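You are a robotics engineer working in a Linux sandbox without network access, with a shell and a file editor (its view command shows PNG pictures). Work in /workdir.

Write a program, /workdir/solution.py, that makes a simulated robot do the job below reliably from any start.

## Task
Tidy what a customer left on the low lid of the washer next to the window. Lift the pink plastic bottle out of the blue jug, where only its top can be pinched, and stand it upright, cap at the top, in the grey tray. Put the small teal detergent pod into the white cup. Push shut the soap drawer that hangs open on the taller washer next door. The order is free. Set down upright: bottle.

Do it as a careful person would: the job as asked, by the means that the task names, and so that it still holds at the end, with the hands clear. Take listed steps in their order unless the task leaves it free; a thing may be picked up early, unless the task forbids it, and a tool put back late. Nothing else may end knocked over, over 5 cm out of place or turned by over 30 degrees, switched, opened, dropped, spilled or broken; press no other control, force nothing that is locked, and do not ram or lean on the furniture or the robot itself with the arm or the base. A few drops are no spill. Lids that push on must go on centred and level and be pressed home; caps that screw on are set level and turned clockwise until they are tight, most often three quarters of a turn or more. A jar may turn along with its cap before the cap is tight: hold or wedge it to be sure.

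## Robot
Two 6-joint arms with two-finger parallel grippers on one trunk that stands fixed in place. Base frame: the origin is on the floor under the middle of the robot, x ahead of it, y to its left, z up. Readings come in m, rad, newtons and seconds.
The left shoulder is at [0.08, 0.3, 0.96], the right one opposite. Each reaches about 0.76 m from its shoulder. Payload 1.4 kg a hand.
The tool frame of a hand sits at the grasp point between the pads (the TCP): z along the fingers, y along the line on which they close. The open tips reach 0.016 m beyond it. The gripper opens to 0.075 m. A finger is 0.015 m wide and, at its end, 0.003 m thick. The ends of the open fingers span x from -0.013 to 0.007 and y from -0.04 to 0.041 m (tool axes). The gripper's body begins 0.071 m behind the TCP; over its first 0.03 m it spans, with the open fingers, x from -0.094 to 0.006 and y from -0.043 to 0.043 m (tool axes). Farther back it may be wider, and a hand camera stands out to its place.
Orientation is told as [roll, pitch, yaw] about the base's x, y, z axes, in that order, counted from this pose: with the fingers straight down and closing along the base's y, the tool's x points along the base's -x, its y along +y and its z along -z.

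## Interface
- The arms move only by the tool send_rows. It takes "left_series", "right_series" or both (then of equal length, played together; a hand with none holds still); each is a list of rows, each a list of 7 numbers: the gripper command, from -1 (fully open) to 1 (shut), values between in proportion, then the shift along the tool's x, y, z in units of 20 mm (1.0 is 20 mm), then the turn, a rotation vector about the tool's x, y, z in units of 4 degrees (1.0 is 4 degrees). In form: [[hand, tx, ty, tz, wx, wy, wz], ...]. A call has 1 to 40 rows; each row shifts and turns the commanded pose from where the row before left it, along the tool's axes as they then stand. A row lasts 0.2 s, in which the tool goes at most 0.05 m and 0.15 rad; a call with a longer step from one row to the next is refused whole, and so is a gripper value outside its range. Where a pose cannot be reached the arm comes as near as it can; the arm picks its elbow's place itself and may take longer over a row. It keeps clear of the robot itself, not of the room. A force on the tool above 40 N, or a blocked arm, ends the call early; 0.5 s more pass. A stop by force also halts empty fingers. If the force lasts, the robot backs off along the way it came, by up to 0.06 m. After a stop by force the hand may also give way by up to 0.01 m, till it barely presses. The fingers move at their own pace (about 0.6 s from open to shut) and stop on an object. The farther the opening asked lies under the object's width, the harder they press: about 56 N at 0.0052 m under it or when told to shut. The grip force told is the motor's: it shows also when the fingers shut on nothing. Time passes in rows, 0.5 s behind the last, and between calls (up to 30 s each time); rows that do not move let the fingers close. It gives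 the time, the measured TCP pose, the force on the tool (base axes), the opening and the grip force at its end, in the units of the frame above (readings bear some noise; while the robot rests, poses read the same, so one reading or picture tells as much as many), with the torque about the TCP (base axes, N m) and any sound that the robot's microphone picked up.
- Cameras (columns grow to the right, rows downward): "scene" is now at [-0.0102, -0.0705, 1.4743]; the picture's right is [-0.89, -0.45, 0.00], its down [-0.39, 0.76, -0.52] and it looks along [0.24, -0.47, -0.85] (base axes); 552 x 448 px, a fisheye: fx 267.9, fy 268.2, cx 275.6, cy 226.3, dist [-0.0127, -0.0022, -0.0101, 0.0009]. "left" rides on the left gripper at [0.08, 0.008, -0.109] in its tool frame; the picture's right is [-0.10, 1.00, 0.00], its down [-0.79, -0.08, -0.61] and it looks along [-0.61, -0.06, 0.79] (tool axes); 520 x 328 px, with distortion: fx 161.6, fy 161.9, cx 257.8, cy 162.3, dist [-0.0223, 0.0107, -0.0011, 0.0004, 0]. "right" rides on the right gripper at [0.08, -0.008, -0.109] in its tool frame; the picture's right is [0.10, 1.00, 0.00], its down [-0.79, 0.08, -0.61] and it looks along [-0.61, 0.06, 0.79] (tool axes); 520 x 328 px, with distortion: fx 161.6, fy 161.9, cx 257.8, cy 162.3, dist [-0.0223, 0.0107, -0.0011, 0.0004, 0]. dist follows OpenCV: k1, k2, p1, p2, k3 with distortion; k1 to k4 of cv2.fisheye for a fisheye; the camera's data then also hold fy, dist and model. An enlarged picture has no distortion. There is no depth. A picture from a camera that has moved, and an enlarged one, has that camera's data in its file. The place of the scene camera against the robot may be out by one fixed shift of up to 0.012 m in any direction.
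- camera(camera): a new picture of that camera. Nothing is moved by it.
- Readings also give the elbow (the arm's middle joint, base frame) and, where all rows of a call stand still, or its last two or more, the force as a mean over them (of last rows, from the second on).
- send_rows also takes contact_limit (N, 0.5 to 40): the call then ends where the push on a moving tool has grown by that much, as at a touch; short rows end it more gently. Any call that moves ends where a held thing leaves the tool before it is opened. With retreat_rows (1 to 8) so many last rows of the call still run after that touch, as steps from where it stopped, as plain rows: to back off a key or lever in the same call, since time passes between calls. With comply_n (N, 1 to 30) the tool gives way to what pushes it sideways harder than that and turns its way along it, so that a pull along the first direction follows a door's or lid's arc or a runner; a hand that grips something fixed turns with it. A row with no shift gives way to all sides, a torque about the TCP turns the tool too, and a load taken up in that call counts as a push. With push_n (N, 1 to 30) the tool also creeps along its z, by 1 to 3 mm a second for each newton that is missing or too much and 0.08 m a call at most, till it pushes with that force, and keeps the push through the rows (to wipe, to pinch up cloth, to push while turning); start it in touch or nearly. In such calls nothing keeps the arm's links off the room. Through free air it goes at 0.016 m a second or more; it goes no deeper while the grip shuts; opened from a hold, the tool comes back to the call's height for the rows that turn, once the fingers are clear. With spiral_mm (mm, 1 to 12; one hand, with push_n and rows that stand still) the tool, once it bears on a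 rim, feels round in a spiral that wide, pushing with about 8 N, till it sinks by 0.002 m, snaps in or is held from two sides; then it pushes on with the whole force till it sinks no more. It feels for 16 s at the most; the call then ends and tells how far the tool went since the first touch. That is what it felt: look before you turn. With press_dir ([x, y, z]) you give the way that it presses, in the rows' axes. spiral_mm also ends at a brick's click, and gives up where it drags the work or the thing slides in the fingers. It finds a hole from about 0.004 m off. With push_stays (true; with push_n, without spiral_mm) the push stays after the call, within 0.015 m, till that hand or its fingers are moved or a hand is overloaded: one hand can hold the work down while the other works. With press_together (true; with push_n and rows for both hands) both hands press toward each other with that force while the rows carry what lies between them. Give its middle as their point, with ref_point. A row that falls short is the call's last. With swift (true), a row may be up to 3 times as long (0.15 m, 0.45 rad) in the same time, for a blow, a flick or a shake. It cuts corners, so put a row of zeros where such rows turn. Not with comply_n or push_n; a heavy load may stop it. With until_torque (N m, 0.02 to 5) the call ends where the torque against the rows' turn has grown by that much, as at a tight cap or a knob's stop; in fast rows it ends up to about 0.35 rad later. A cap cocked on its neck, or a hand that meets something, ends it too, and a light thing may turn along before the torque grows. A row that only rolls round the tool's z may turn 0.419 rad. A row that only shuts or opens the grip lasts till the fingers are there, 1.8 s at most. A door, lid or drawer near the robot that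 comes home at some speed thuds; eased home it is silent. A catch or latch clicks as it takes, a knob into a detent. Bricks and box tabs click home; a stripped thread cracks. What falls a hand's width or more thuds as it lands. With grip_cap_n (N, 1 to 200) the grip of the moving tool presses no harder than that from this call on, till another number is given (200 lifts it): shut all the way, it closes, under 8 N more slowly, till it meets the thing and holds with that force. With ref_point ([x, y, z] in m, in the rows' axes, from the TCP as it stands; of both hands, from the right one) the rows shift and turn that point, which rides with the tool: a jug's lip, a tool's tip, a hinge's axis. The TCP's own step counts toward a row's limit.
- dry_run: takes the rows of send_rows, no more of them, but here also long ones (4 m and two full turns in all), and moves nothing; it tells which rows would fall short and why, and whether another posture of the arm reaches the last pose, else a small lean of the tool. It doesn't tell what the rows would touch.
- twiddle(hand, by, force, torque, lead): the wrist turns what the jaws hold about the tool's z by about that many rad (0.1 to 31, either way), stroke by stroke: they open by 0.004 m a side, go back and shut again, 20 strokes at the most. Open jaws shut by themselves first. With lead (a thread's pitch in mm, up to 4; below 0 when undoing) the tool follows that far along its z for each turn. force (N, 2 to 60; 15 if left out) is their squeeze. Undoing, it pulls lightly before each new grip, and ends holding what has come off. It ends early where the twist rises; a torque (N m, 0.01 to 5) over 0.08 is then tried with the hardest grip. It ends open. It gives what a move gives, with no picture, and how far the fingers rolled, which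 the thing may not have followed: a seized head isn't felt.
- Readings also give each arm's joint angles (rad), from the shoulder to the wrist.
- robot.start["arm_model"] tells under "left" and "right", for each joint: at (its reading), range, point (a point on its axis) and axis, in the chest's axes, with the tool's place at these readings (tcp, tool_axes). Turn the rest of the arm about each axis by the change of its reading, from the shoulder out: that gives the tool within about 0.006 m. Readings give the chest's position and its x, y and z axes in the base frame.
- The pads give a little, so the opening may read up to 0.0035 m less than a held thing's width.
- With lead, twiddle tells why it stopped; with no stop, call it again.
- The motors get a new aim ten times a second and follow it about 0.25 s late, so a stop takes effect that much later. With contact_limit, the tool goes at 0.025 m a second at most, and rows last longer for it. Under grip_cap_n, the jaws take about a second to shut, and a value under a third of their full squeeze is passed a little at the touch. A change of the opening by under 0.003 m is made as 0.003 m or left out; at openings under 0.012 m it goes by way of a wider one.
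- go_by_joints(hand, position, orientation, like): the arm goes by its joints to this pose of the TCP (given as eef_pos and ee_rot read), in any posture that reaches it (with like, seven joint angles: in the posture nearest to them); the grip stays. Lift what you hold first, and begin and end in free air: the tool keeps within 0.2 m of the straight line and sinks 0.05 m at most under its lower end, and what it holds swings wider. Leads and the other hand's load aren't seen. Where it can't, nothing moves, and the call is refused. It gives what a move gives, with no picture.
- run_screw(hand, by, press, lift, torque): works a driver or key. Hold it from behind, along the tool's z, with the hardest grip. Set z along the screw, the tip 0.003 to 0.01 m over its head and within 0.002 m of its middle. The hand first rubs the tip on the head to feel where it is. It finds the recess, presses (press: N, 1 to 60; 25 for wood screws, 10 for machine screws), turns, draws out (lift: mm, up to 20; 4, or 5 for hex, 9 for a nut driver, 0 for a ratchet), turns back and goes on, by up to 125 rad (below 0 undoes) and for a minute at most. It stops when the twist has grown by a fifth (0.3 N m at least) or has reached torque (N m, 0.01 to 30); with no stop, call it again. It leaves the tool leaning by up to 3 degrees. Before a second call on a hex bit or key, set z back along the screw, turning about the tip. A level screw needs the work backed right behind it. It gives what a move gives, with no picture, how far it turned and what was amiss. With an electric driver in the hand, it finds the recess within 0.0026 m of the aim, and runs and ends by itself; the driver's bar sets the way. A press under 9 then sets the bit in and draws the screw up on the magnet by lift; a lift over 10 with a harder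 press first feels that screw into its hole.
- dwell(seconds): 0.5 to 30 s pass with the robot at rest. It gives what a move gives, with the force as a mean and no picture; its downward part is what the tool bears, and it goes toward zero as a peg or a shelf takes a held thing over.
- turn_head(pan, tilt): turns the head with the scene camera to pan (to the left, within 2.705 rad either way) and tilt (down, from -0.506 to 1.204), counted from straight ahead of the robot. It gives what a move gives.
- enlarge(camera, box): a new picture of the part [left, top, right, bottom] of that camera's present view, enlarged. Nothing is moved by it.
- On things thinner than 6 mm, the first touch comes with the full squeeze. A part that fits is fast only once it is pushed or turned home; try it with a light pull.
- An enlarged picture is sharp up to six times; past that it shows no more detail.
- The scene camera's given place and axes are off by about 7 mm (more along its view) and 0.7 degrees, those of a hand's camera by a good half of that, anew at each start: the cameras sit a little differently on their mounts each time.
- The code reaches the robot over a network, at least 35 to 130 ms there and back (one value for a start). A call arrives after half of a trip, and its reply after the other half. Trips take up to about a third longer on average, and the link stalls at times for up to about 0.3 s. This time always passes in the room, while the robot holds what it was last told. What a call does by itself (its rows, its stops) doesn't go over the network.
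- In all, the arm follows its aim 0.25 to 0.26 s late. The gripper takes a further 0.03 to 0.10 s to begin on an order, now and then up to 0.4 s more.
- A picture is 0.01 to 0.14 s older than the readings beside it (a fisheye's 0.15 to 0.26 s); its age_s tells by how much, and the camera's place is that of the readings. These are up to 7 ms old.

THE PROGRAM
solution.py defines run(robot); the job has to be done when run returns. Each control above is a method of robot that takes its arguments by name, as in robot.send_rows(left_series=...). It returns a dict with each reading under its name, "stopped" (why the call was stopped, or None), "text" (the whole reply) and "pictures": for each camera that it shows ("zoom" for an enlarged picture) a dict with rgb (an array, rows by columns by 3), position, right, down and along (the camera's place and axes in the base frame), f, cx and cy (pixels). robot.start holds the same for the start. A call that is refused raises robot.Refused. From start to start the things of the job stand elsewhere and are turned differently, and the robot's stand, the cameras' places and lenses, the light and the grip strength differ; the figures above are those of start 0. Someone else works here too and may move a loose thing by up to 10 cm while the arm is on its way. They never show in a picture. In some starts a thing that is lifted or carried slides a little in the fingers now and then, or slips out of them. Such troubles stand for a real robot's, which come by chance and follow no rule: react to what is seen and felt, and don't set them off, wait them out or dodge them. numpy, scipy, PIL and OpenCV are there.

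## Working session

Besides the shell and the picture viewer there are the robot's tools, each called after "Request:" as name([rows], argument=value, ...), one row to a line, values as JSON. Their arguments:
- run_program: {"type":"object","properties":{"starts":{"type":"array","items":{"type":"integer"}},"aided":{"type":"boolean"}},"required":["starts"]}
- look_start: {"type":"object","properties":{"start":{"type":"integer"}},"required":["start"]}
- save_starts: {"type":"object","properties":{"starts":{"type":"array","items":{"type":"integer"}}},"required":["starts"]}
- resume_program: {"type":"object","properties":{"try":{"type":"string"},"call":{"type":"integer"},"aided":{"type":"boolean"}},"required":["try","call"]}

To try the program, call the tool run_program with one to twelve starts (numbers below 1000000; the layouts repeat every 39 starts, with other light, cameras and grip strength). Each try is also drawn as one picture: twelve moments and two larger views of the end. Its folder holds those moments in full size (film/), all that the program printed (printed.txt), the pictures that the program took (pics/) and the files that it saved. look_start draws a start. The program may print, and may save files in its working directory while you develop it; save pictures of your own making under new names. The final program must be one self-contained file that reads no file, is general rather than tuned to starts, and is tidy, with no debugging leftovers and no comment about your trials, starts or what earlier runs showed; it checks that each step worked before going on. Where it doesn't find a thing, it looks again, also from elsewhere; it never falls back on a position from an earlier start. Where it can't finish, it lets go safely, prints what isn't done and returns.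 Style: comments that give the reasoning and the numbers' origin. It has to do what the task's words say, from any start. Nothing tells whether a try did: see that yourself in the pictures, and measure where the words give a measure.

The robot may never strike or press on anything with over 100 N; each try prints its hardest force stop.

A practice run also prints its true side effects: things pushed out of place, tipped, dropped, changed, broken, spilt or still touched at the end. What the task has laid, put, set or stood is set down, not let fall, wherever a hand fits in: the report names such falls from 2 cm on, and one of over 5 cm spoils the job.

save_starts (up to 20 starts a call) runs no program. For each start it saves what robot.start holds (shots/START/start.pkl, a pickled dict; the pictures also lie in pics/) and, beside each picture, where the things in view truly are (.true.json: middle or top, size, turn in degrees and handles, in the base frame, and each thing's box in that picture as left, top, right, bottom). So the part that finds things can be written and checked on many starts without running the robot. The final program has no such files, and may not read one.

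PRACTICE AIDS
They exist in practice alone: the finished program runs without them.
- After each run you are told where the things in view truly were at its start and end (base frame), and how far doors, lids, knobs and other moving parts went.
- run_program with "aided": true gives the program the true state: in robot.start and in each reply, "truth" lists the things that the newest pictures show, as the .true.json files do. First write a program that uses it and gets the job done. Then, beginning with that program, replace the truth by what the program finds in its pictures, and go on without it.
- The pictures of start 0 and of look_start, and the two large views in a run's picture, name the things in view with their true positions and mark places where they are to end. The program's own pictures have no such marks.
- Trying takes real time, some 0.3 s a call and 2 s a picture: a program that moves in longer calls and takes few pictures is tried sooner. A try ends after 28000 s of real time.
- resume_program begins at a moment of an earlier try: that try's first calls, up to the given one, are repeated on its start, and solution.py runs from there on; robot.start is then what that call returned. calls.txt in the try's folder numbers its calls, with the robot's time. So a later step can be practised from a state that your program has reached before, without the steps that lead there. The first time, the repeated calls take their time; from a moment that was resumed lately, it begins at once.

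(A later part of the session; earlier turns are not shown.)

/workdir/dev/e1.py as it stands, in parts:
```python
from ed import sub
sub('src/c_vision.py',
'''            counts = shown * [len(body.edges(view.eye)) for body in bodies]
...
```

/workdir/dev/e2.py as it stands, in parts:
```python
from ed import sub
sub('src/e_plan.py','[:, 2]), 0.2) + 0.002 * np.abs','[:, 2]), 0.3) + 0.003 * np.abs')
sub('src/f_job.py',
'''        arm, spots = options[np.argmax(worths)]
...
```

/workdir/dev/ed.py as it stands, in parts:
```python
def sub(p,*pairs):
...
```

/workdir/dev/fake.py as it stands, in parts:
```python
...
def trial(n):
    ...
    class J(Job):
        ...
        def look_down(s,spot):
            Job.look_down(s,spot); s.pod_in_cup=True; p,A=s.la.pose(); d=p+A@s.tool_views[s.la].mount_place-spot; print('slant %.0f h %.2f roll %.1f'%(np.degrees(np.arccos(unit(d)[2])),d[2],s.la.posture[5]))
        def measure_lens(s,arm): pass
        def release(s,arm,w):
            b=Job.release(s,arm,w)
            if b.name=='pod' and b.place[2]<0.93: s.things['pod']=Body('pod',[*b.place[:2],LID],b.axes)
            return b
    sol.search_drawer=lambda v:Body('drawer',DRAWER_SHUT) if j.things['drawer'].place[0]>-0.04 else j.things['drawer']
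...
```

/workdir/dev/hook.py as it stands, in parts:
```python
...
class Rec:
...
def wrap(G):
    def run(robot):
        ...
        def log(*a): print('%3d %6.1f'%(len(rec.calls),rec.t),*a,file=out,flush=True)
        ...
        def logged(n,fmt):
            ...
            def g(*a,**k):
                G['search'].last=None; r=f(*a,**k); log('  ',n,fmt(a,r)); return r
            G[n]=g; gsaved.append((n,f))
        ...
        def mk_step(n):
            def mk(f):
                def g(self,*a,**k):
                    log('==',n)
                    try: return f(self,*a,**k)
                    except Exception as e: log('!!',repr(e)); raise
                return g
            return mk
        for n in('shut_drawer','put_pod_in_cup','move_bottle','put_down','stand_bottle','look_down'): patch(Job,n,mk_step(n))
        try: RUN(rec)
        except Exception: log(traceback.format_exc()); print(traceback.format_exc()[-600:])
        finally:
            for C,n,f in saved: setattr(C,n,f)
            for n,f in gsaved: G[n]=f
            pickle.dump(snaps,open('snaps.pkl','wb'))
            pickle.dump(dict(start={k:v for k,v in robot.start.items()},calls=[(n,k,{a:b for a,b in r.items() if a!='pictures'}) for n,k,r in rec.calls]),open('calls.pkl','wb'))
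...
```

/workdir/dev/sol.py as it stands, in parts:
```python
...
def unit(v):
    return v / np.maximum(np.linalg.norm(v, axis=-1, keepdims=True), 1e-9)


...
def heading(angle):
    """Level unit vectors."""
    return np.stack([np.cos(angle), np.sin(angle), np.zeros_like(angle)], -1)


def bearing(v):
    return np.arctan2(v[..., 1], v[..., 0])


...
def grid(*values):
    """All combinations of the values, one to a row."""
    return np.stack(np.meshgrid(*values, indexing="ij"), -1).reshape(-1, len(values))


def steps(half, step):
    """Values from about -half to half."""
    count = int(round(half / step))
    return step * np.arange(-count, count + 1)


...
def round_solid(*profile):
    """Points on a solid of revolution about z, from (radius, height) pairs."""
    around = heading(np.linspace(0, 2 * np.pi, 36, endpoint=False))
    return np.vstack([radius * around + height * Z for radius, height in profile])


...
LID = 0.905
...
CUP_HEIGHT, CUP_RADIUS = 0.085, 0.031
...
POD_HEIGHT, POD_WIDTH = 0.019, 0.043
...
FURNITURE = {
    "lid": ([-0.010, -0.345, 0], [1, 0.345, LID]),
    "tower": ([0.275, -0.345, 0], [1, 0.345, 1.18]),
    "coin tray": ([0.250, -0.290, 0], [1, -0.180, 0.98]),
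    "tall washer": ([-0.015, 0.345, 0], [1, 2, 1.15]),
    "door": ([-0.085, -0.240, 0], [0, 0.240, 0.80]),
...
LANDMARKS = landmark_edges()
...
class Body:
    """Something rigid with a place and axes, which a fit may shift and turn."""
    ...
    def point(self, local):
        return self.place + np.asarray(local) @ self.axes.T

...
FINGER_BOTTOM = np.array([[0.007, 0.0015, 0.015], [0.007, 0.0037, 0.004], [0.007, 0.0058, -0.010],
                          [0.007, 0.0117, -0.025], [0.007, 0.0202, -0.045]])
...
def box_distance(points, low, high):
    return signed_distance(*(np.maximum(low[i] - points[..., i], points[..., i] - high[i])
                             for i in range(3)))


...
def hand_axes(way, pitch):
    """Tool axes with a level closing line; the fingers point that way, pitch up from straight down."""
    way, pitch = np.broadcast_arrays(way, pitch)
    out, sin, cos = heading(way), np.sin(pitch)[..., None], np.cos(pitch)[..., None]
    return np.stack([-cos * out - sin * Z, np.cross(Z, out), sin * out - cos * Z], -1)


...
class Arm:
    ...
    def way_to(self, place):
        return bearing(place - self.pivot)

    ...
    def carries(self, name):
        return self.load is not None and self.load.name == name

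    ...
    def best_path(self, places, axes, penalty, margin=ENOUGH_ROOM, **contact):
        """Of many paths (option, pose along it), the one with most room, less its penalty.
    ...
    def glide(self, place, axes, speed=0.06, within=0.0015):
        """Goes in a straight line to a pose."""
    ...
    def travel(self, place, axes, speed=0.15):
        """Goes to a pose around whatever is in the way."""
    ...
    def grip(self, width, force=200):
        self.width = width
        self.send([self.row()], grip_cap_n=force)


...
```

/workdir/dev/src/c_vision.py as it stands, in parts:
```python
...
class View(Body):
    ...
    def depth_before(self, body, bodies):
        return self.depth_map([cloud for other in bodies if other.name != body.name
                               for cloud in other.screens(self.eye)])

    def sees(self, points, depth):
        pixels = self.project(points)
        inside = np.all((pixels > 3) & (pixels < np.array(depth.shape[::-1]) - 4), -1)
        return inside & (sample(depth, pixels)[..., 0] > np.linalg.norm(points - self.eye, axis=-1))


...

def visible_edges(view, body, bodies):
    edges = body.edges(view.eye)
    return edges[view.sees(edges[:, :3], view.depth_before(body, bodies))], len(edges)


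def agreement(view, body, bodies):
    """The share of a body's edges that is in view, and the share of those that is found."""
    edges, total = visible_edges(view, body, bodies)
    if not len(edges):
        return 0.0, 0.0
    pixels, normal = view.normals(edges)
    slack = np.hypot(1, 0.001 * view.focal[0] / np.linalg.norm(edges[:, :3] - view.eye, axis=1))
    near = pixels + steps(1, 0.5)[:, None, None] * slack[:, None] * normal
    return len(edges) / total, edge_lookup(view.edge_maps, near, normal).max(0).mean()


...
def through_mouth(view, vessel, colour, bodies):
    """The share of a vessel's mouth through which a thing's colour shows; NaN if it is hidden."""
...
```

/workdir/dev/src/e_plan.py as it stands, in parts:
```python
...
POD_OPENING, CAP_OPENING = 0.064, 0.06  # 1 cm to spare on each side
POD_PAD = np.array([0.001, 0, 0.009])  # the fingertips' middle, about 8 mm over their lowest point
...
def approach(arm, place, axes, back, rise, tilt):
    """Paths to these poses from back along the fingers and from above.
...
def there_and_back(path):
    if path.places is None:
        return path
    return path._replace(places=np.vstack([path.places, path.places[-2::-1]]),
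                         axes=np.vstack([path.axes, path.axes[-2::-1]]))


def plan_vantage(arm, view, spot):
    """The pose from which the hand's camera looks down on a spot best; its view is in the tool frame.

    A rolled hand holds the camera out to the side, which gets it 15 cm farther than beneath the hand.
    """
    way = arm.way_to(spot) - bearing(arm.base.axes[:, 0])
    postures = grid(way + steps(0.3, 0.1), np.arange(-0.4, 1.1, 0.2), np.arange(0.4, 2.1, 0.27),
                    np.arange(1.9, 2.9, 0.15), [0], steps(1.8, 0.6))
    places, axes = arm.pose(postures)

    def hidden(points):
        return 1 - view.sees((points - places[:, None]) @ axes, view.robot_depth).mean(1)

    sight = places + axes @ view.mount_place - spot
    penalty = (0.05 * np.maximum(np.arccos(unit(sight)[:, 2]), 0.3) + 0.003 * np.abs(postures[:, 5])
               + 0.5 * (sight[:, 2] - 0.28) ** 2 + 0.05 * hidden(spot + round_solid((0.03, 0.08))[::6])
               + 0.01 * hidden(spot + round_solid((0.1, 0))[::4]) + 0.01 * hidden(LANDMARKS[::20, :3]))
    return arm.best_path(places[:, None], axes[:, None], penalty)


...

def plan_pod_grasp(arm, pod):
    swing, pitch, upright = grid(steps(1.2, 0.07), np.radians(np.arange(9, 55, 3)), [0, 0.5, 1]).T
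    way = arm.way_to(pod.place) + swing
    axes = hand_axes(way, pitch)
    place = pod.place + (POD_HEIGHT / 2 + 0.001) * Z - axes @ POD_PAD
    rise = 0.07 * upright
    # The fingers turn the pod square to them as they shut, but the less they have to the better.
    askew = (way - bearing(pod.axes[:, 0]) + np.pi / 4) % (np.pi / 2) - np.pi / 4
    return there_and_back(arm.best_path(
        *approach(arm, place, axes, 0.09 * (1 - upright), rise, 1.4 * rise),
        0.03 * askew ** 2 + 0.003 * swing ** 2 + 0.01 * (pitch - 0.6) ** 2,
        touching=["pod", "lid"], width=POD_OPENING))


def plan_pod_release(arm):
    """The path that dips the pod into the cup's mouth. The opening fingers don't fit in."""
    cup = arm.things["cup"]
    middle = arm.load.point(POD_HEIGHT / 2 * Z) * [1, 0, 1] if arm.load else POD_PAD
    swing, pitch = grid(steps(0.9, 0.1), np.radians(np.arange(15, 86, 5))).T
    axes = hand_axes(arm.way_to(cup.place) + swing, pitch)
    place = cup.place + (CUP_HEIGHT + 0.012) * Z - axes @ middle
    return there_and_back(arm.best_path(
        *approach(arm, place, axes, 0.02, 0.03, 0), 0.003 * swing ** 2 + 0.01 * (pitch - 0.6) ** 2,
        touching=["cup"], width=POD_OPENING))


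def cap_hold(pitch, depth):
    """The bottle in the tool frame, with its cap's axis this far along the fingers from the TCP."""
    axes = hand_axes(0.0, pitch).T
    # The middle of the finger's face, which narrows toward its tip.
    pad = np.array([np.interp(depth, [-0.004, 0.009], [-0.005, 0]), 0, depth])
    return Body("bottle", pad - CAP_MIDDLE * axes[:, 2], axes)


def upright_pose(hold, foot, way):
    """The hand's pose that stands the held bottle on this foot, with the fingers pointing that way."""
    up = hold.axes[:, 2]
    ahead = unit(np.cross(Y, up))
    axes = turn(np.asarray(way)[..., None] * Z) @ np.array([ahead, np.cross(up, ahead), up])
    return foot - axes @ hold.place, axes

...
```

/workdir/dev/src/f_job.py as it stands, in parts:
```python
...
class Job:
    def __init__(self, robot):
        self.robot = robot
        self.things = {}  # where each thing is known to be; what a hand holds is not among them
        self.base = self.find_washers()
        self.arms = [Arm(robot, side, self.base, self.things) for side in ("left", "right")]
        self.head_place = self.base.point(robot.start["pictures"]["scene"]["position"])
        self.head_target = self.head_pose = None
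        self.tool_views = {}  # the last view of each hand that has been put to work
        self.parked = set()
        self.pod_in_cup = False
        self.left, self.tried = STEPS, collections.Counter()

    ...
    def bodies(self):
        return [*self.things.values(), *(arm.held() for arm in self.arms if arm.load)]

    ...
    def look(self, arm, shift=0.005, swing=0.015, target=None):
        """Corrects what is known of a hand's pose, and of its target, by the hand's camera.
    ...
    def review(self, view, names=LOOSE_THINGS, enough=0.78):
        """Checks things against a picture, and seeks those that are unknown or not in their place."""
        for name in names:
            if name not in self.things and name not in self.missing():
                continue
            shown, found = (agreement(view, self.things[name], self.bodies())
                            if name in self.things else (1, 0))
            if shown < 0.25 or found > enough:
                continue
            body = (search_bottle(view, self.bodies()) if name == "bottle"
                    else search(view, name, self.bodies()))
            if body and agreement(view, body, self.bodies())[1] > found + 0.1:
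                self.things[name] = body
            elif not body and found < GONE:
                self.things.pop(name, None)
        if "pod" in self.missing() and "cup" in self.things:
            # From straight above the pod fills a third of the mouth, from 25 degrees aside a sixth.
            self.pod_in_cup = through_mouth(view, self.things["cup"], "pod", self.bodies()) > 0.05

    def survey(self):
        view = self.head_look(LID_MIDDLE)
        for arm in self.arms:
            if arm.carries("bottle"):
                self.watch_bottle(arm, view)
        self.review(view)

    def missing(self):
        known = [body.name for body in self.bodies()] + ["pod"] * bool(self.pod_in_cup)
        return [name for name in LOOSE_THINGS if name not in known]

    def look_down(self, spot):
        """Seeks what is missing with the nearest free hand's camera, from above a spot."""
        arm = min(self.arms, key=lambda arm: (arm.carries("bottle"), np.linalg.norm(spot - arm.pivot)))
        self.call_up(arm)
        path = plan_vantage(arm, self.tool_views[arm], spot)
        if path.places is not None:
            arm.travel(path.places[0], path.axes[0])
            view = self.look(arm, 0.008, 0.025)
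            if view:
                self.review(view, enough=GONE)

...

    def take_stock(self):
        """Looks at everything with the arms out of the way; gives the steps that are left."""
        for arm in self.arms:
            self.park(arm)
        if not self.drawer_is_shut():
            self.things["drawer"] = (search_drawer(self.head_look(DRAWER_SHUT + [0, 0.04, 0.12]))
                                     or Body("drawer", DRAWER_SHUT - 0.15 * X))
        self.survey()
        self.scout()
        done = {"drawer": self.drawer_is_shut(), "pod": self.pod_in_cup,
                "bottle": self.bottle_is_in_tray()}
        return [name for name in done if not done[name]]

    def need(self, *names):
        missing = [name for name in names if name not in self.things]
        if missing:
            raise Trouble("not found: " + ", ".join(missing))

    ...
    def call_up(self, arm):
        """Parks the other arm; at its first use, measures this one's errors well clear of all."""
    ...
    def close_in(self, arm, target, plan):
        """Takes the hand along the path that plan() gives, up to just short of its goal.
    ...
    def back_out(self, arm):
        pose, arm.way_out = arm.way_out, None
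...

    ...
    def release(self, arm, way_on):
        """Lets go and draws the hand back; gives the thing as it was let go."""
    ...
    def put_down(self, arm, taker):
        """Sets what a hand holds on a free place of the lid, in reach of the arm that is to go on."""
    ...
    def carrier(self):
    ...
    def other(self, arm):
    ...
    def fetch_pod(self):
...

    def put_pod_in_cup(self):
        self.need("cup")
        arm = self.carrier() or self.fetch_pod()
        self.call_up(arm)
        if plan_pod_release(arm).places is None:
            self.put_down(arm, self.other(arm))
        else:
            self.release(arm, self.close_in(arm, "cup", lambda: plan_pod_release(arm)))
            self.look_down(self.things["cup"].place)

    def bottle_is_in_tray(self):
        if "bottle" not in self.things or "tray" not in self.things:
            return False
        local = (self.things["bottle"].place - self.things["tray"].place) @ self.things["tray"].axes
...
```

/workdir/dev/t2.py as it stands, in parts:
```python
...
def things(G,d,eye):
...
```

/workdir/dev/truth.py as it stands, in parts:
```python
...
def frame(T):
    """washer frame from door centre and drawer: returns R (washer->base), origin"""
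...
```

View /workdir/dev/m.png

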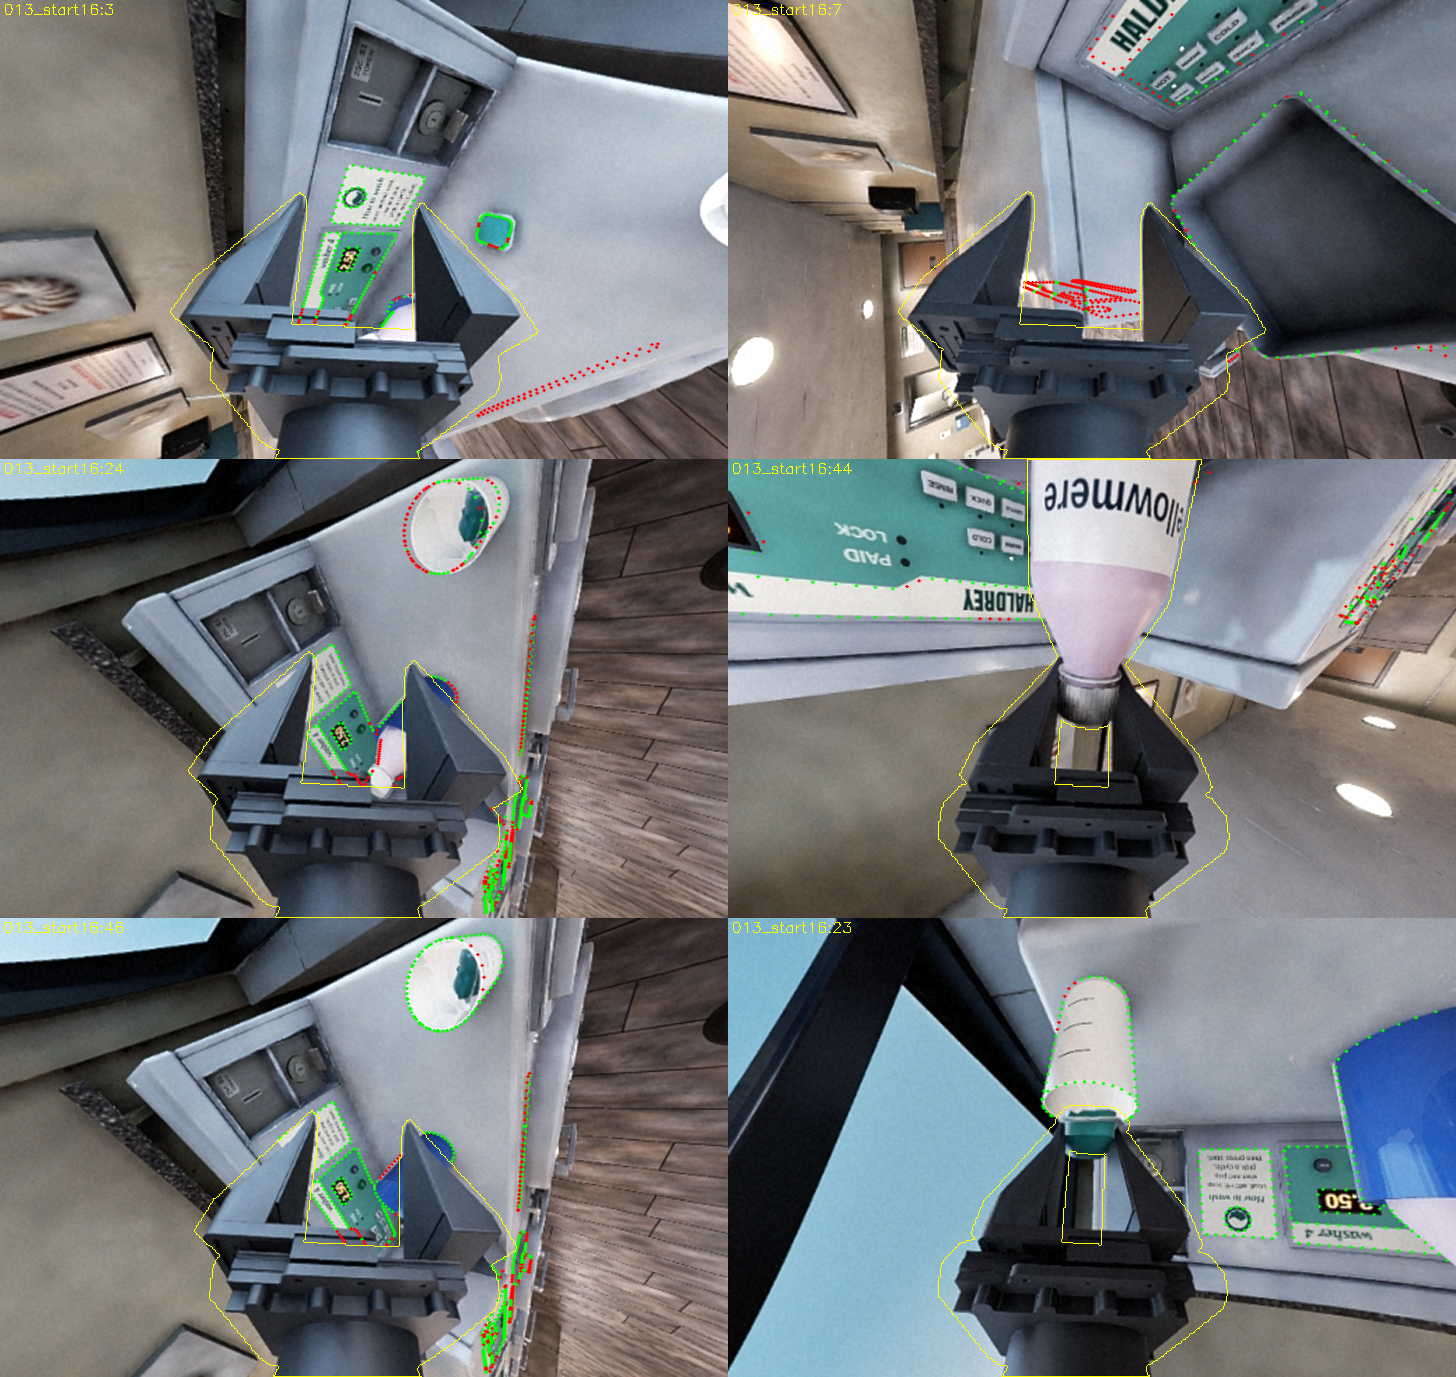

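```bash
cd /workdir/dev; cat > e3.py <<'E'
from ed import sub
sub('src/c_vision.py',
('def visible_edges(','def agreement('),'''def visible_edges(view, body, bodies):
    edges = body.edges(view.eye)
    seen = view.sees(edges[:, :3], view.depth_before(body, bodies))
    if body.name in ("washers", "drawer"):  # these face the front, and don't show edge-on
        seen &= unit(edges[:, :3] - view.eye)[:, 0] > 0.25
    sights = np.linspace(view.eye, edges[:, :3], 10, endpoint=False)
    for name in ("lid", "tall washer"):  # their boxes are 15 mm too large
        seen &= box_distance(sights, *FURNITURE[name]).min(0) > -0.02
    return edges[seen], len(edges)


''')
sub('src/e_plan.py',
('def plan_vantage(','    way = arm.way_to(spot)'),'''def plan_vantage(arm, view, cloud):
    """The pose from which the hand's camera best looks down on points; its view is in the tool frame.

    A rolled hand holds the camera out to the side, which gets it 15 cm farther than beneath the hand.
    """
    spot = np.r_[cloud.mean(0)[:2], LID]
''',
('''               + 0.5 * (sight[:, 2] - 0.28)''','''    return arm.best_path(places[:, None]'''),
'''               + 0.5 * (sight[:, 2] - 0.28) ** 2 + 0.1 * hidden(cloud) + 0.01 * hidden(LANDMARKS[::20, :3]))
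''',
('def plan_pod_grasp(','def cap_hold('),'''def plan_pod_grasp(arm, pod):
    """The path to a pinch of the pod's sides; for want of reach, up to 1 cm short of their middle."""
    swing, pitch, upright, short = grid(steps(1.2, 0.07), np.radians(np.arange(9, 55, 3)), [0, 0.5, 1],
                                        [0, 0.005, 0.01]).T
    way = arm.way_to(pod.place) + swing
    axes = hand_axes(way, pitch)
    place = pod.place + (POD_HEIGHT / 2 + 0.001) * Z - short[:, None] * heading(way) - axes @ POD_PAD
    rise = 0.07 * upright
    # The fingers turn the pod square to them as they shut, but the less they have to the better.
    askew = (way - bearing(pod.axes[:, 0]) + np.pi / 4) % (np.pi / 2) - np.pi / 4
    return there_and_back(arm.best_path(
        *approach(arm, place, axes, 0.09 * (1 - upright), rise, 1.4 * rise),
        0.03 * askew ** 2 + 0.003 * swing ** 2 + 0.01 * (pitch - 0.4) ** 2 + 100 * short ** 2,
        touching=["pod", "lid"], width=POD_OPENING))


def cup_poses(arm):
    """The middle of the cup's mouth, and hand poses for it as (pitch, way, axes, penalty)."""
    mouth = arm.things["cup"].point(CUP_HEIGHT * Z)
    swing, pitch = grid(steps(0.9, 0.1), np.radians(np.arange(15, 86, 2.5))).T
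    way = arm.way_to(mouth) + swing
    return mouth, pitch, way, hand_axes(way, pitch), 0.003 * swing ** 2


def plan_pod_release(arm):
    """The path that dips the pod into the cup's mouth. The opening fingers don't fit in.

    Across its corners the pod is as wide as the mouth, and lying level it can hang there. So it is
    tilted, by 50 degrees if that can be done, with its lower edge well inside: 14 mm off the middle.
    """
    mouth, pitch, way, axes, penalty = cup_poses(arm)
    pod = arm.load or Body("pod", POD_PAD, hand_axes(0.0, 0.6).T)
    tilt = pitch - np.arccos(-pod.axes[2, 2])
    aside = np.where(tilt < 0, -1, 1) * np.maximum(POD_WIDTH / 2 * np.cos(tilt) - 0.014, 0)
    place = mouth + aside[:, None] * heading(way) - axes @ (pod.point(POD_HEIGHT / 2 * Z) * [1, 0, 1])
    place[:, 2] = mouth[2] + 0.005 - (axes @ FINGER_BOTTOM[0])[:, 2]
    return there_and_back(arm.best_path(
        *approach(arm, place, axes, 0.02, 0.03, 0), penalty + 0.015 * np.abs(np.abs(tilt) - 0.87),
        touching=["cup"], width=POD_OPENING))


def plan_pod_press(arm):
    """The path of shut fingers straight down into the cup, as deep as they stay off its rim."""
    mouth, pitch, _, axes, penalty = cup_poses(arm)
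    depth = np.minimum((CUP_RADIUS - 0.008) / np.tan(pitch), 0.02)
    place = mouth - depth[:, None] * Z - axes @ (FINGER_BOTTOM[0] * [1, 0, 1])
    return there_and_back(arm.best_path(*approach(arm, place, axes, 0, 0.06, 0.08), penalty - depth + 0.02,
                                        touching=["cup"], width=0.001))


''')
sub('src/f_job.py',
('''            shown, found = (agreement(view, self.things[name], self.bodies())''','''            shown, found = (agreement(view, self.things[name], self.bodies())'''),'',
'''            if name not in self.things and name not in self.missing():
                continue
''','''            if name == "pod" and name in self.missing() and "cup" in self.things:
                self.look_into_cup(view)
            if name not in self.things and name not in self.missing():
                continue
''',
('''        if "pod" in self.missing() and "cup" in self.things:
            # From straight''','''    def survey(self):'''),'''
    def look_into_cup(self, view):
        """Down in the cup the pod fills a tenth to a third of the mouth; hanging in it, three quarters."""
        share = through_mouth(view, self.things["cup"], "pod", self.bodies())
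        if share > 0.03:
            self.pod_in = "mouth" if share > 0.5 else "cup"

''',
'''["pod"] * bool(self.pod_in_cup)''','''["pod"] * bool(self.pod_in)''',
'''"pod": self.pod_in_cup,''','''"pod": self.pod_in == "cup",''',
'''        self.pod_in_cup = False
''','''        self.pod_in = None  # the "cup", or only its "mouth"
''',
('''    def look_down(self, spot):''','''    def take_stock'''),'''    def look_down(self, cloud):
        """Looks at these points from above, with the camera of the nearest hand that is free to."""
        arm = min(self.arms, key=lambda arm: (arm.carries("bottle"), np.linalg.norm(cloud - arm.pivot)))
        self.call_up(arm)
        path = plan_vantage(arm, self.tool_views[arm], cloud)
        if path.places is not None:
            arm.travel(path.places[0], path.axes[0])
            view = self.look(arm, 0.008, 0.025)
            if view:
                self.review(view, enough=0.6)

    def look_over_cup(self):
        self.look_down(self.things["cup"].point(round_solid((0.045, 0), (0.045, CUP_HEIGHT))[::6]))

    def scout(self):
        """Looks behind the things and into the cup; the head then sees what the parked arm hid."""
        for y in (-0.21, 0.0, 0.21):
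            if self.missing():
                self.look_down(grid(np.linspace(0, 0.25, 4), y + steps(0.11, 0.11), [LID, LID + 0.06]))
                self.survey()
        if "pod" in self.missing() and "cup" in self.things:
            self.look_over_cup()

''',
'''        self.need("cup")
        arm = self.carrier() or self.fetch_pod()
        self.call_up(arm)
        if plan_pod_release(arm).places is None:
            self.put_down(arm, self.other(arm))
        else:
            self.release(arm, self.close_in(arm, "cup", lambda: plan_pod_release(arm)))
            self.look_down(self.things["cup"].place)
''','''        self.need("cup")
        if self.pod_in == "mouth":
            self.press_pod_in()
        else:
            arm = self.carrier() or self.fetch_pod()
            self.call_up(arm)
            if plan_pod_release(arm).places is None:
                self.put_down(arm, self.other(arm))
                return
            self.release(arm, self.close_in(arm, "cup", lambda: plan_pod_release(arm)))
        self.look_over_cup()
''',
'''    def put_pod_in_cup(self):''','''    def press_pod_in(self):
        arm = max(self.arms, key=lambda arm: plan_pod_press(arm).worth)
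        self.call_up(arm)
        arm.grip(0, 20)
        place, axes = self.close_in(arm, "cup", lambda: plan_pod_press(arm))[0]
        self.pod_in = None
        arm.glide(place, axes, within=0.005)
        self.back_out(arm)
        arm.grip(POD_OPENING)

    def put_pod_in_cup(self):''')
sub('fake.py','''s.pod_in_cup=True;''','''s.pod_in='cup'; spot=spot.mean(0)-0.04*Z;''',
'''            b=Job.release(s,arm,w)
''','''            b=Job.release(s,arm,w)
            if b.name=='pod': print('podtilt %.0f'%np.degrees(np.arccos(b.axes[2,2])))
''')
sub('hook.py',"'put_down',","'put_down','press_pod_in',",
"r=f(*a,**k); log('  ',n,fmt(a,r)); return r","r=f(*a,**k); (n=='through_mouth' and (a[2]=='jug' and r<0.2 or r!=r) or n=='search_bottle' and r) or log('  ',n,fmt(a,r)); return r")
E
python e3.py && python build.py dev && OMP_NUM_THREADS=1 timeout 570 python -W ignore fake.py | sed 's/None; //' | cut -c1-150
```

```text
 0 115s  53 calls cpu  3 low 0.027 right close_in         tilt  4 podtilt 51; slant 15 h 0.29 roll -1.8; 
 1 115s  53 calls cpu  3 low 0.029 right close_in bottle  tilt  0 podtilt 43; slant 19 h 0.28 roll -1.2; 
 2 118s  53 calls cpu  4 low 0.023 left close_in          tilt  4 podtilt 40; slant 9 h 0.25 roll -1.8; 
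 3 114s  53 calls cpu  3 low 0.028 left close_in          tilt  4 podtilt 36; slant 20 h 0.32 roll -1.8; 
 4 115s  53 calls cpu  4 low 0.027 right close_in pod     tilt  3 podtilt 37; slant 11 h 0.26 roll -1.8; 
 5 114s  53 calls cpu  5 low 0.024 right close_in bottle  tilt  9 podtilt 29; slant 12 h 0.30 roll -1.8; 
 6 117s  53 calls cpu  5 low 0.028 left close_in          tilt  0 podtilt 32; slant 8 h 0.28 roll -1.8; 
 7 120s  53 calls cpu  4 low 0.022 right close_in bottle  tilt 20 podtilt 33; slant 17 h 0.30 roll -1.8; 
 8 115s  53 calls cpu  4 low 0.025 right close_in pod     tilt  4 podtilt 40; slant 21 h 0.25 roll -1.2; 
 9 114s  53 calls cpu  4 low 0.027 right close_in bottle  tilt  3 podtilt 45; slant 20 h 0.30 roll -1.8; 
10 118s  53 calls cpu  5 low 0.026 right close_in bottle  tilt  8 podtilt 45; slant 17 h 0.32 roll -1.8; 
11 116s  53 calls cpu  5 low 0.024 left close_in          tilt  8 podtilt 27; slant 17 h 0.32 roll -1.8; 
12 125s  55 calls cpu  5 low 0.020 left close_in bottle   tilt 14 podtilt 37; slant 15 h 0.27 roll -1.8; 
13 114s  53 calls cpu  5 low 0.026 right close_in bottle  tilt 11 podtilt 36; slant 16 h 0.25 roll -1.8; 
14 118s  53 calls cpu  5 low 0.024 left close_in          tilt  9 podtilt 34; slant 14 h 0.25 roll -1.8; 
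15 118s  53 calls cpu  5 low 0.024 left close_in          tilt  0 podtilt 48; slant 15 h 0.28 roll -1.8; 
16 112s  53 calls cpu  3 low 0.029 right close_in bottle  tilt  0 podtilt 50; slant 13 h 0.28 roll -1.2; 
17 115s  53 calls cpu  4 low 0.027 right close_in bottle  tilt  3 podtilt 34; slant 18 h 0.28 roll -1.8; 
18 151s  71 calls cpu  8 low 0.028 left close_in bottle   tilt  6 podtilt 45; slant 18 h 0.25 roll -1.8; 
19 114s  53 calls cpu  4 low 0.025 right close_in bottle  tilt  8 podtilt 26; slant 16 h 0.30 roll -1.8; 
20 116s  53 calls cpu  4 low 0.025 right look_down        tilt  3 podtilt 48; slant 18 h 0.25 roll -1.8; 
21 117s  53 calls cpu  5 low 0.019 right close_in         tilt  9 podtilt 31; slant 9 h 0.28 roll -1.8; 
22 114s  53 calls cpu  4 low 0.024 right close_in bottle  tilt  9 podtilt 39; slant 26 h 0.34 roll -1.8; 
23 115s  53 calls cpu  4 low 0.029 right close_in bottle  tilt  0 podtilt 26; slant 23 h 0.28 roll -1.2; 
24 115s  53 calls cpu  3 low 0.029 right close_in bottle  tilt  0 podtilt 27; slant 21 h 0.28 roll -1.2; 
25 117s  53 calls cpu  4 low 0.026 right look_down        tilt  0 podtilt 36; slant 15 h 0.30 roll -1.8; 
26 115s  53 calls cpu  5 low 0.025 left close_in          tilt 11 podtilt 50; slant 17 h 0.30 roll -1.8; 
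27 117s  53 calls cpu  3 low 0.028 right close_in bottle  tilt  4 podtilt 51; slant 17 h 0.26 roll -1.8; 
28 113s  53 calls cpu  4 low 0.028 right close_in bottle  tilt  8 podtilt 27; slant 18 h 0.30 roll -1.8; 
29 122s  53 calls cpu  3 low 0.028 right close_in bottle  tilt  0 podtilt 48; slant 19 h 0.32 roll -1.8; 
30 113s  53 calls cpu  4 low 0.012 right close_in pod     tilt  4 podtilt 43; slant 20 h 0.29 roll -1.2; 
31 114s  53 calls cpu  5 low 0.026 right close_in bottle  tilt 11 podtilt 39; slant 17 h 0.28 roll -1.8; 
32 113s  53 calls cpu  4 low 0.025 right close_in bottle  tilt 14 podtilt 39; slant 18 h 0.30 roll -1.8; 
33 126s  55 calls cpu  8 low 0.020 left close_in bottle   tilt 14 podtilt 46; slant 10 h 0.30 roll -1.8; 
34 116s  53 calls cpu  4 low 0.028 right close_in bottle  tilt  0 podtilt 35; slant 4 h 0.26 roll -1.8; 
35 116s  53 calls cpu  5 low 0.012 right close_in         tilt  8 podtilt 26; slant 18 h 0.30 roll -1.8; 
36 114s  53 calls cpu  4 low 0.027 right close_in bottle  tilt  3 podtilt 41; slant 17 h 0.32 roll -1.8; 
37 116s  53 calls cpu  4 low 0.020 right close_in         tilt  0 podtilt 27; slant 13 h 0.28 roll -1.8; 
38 116s  53 calls cpu  4 low 0.028 right close_in bottle  tilt  0 podtilt 45; slant 18 h 0.30 roll -1.8; 
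```

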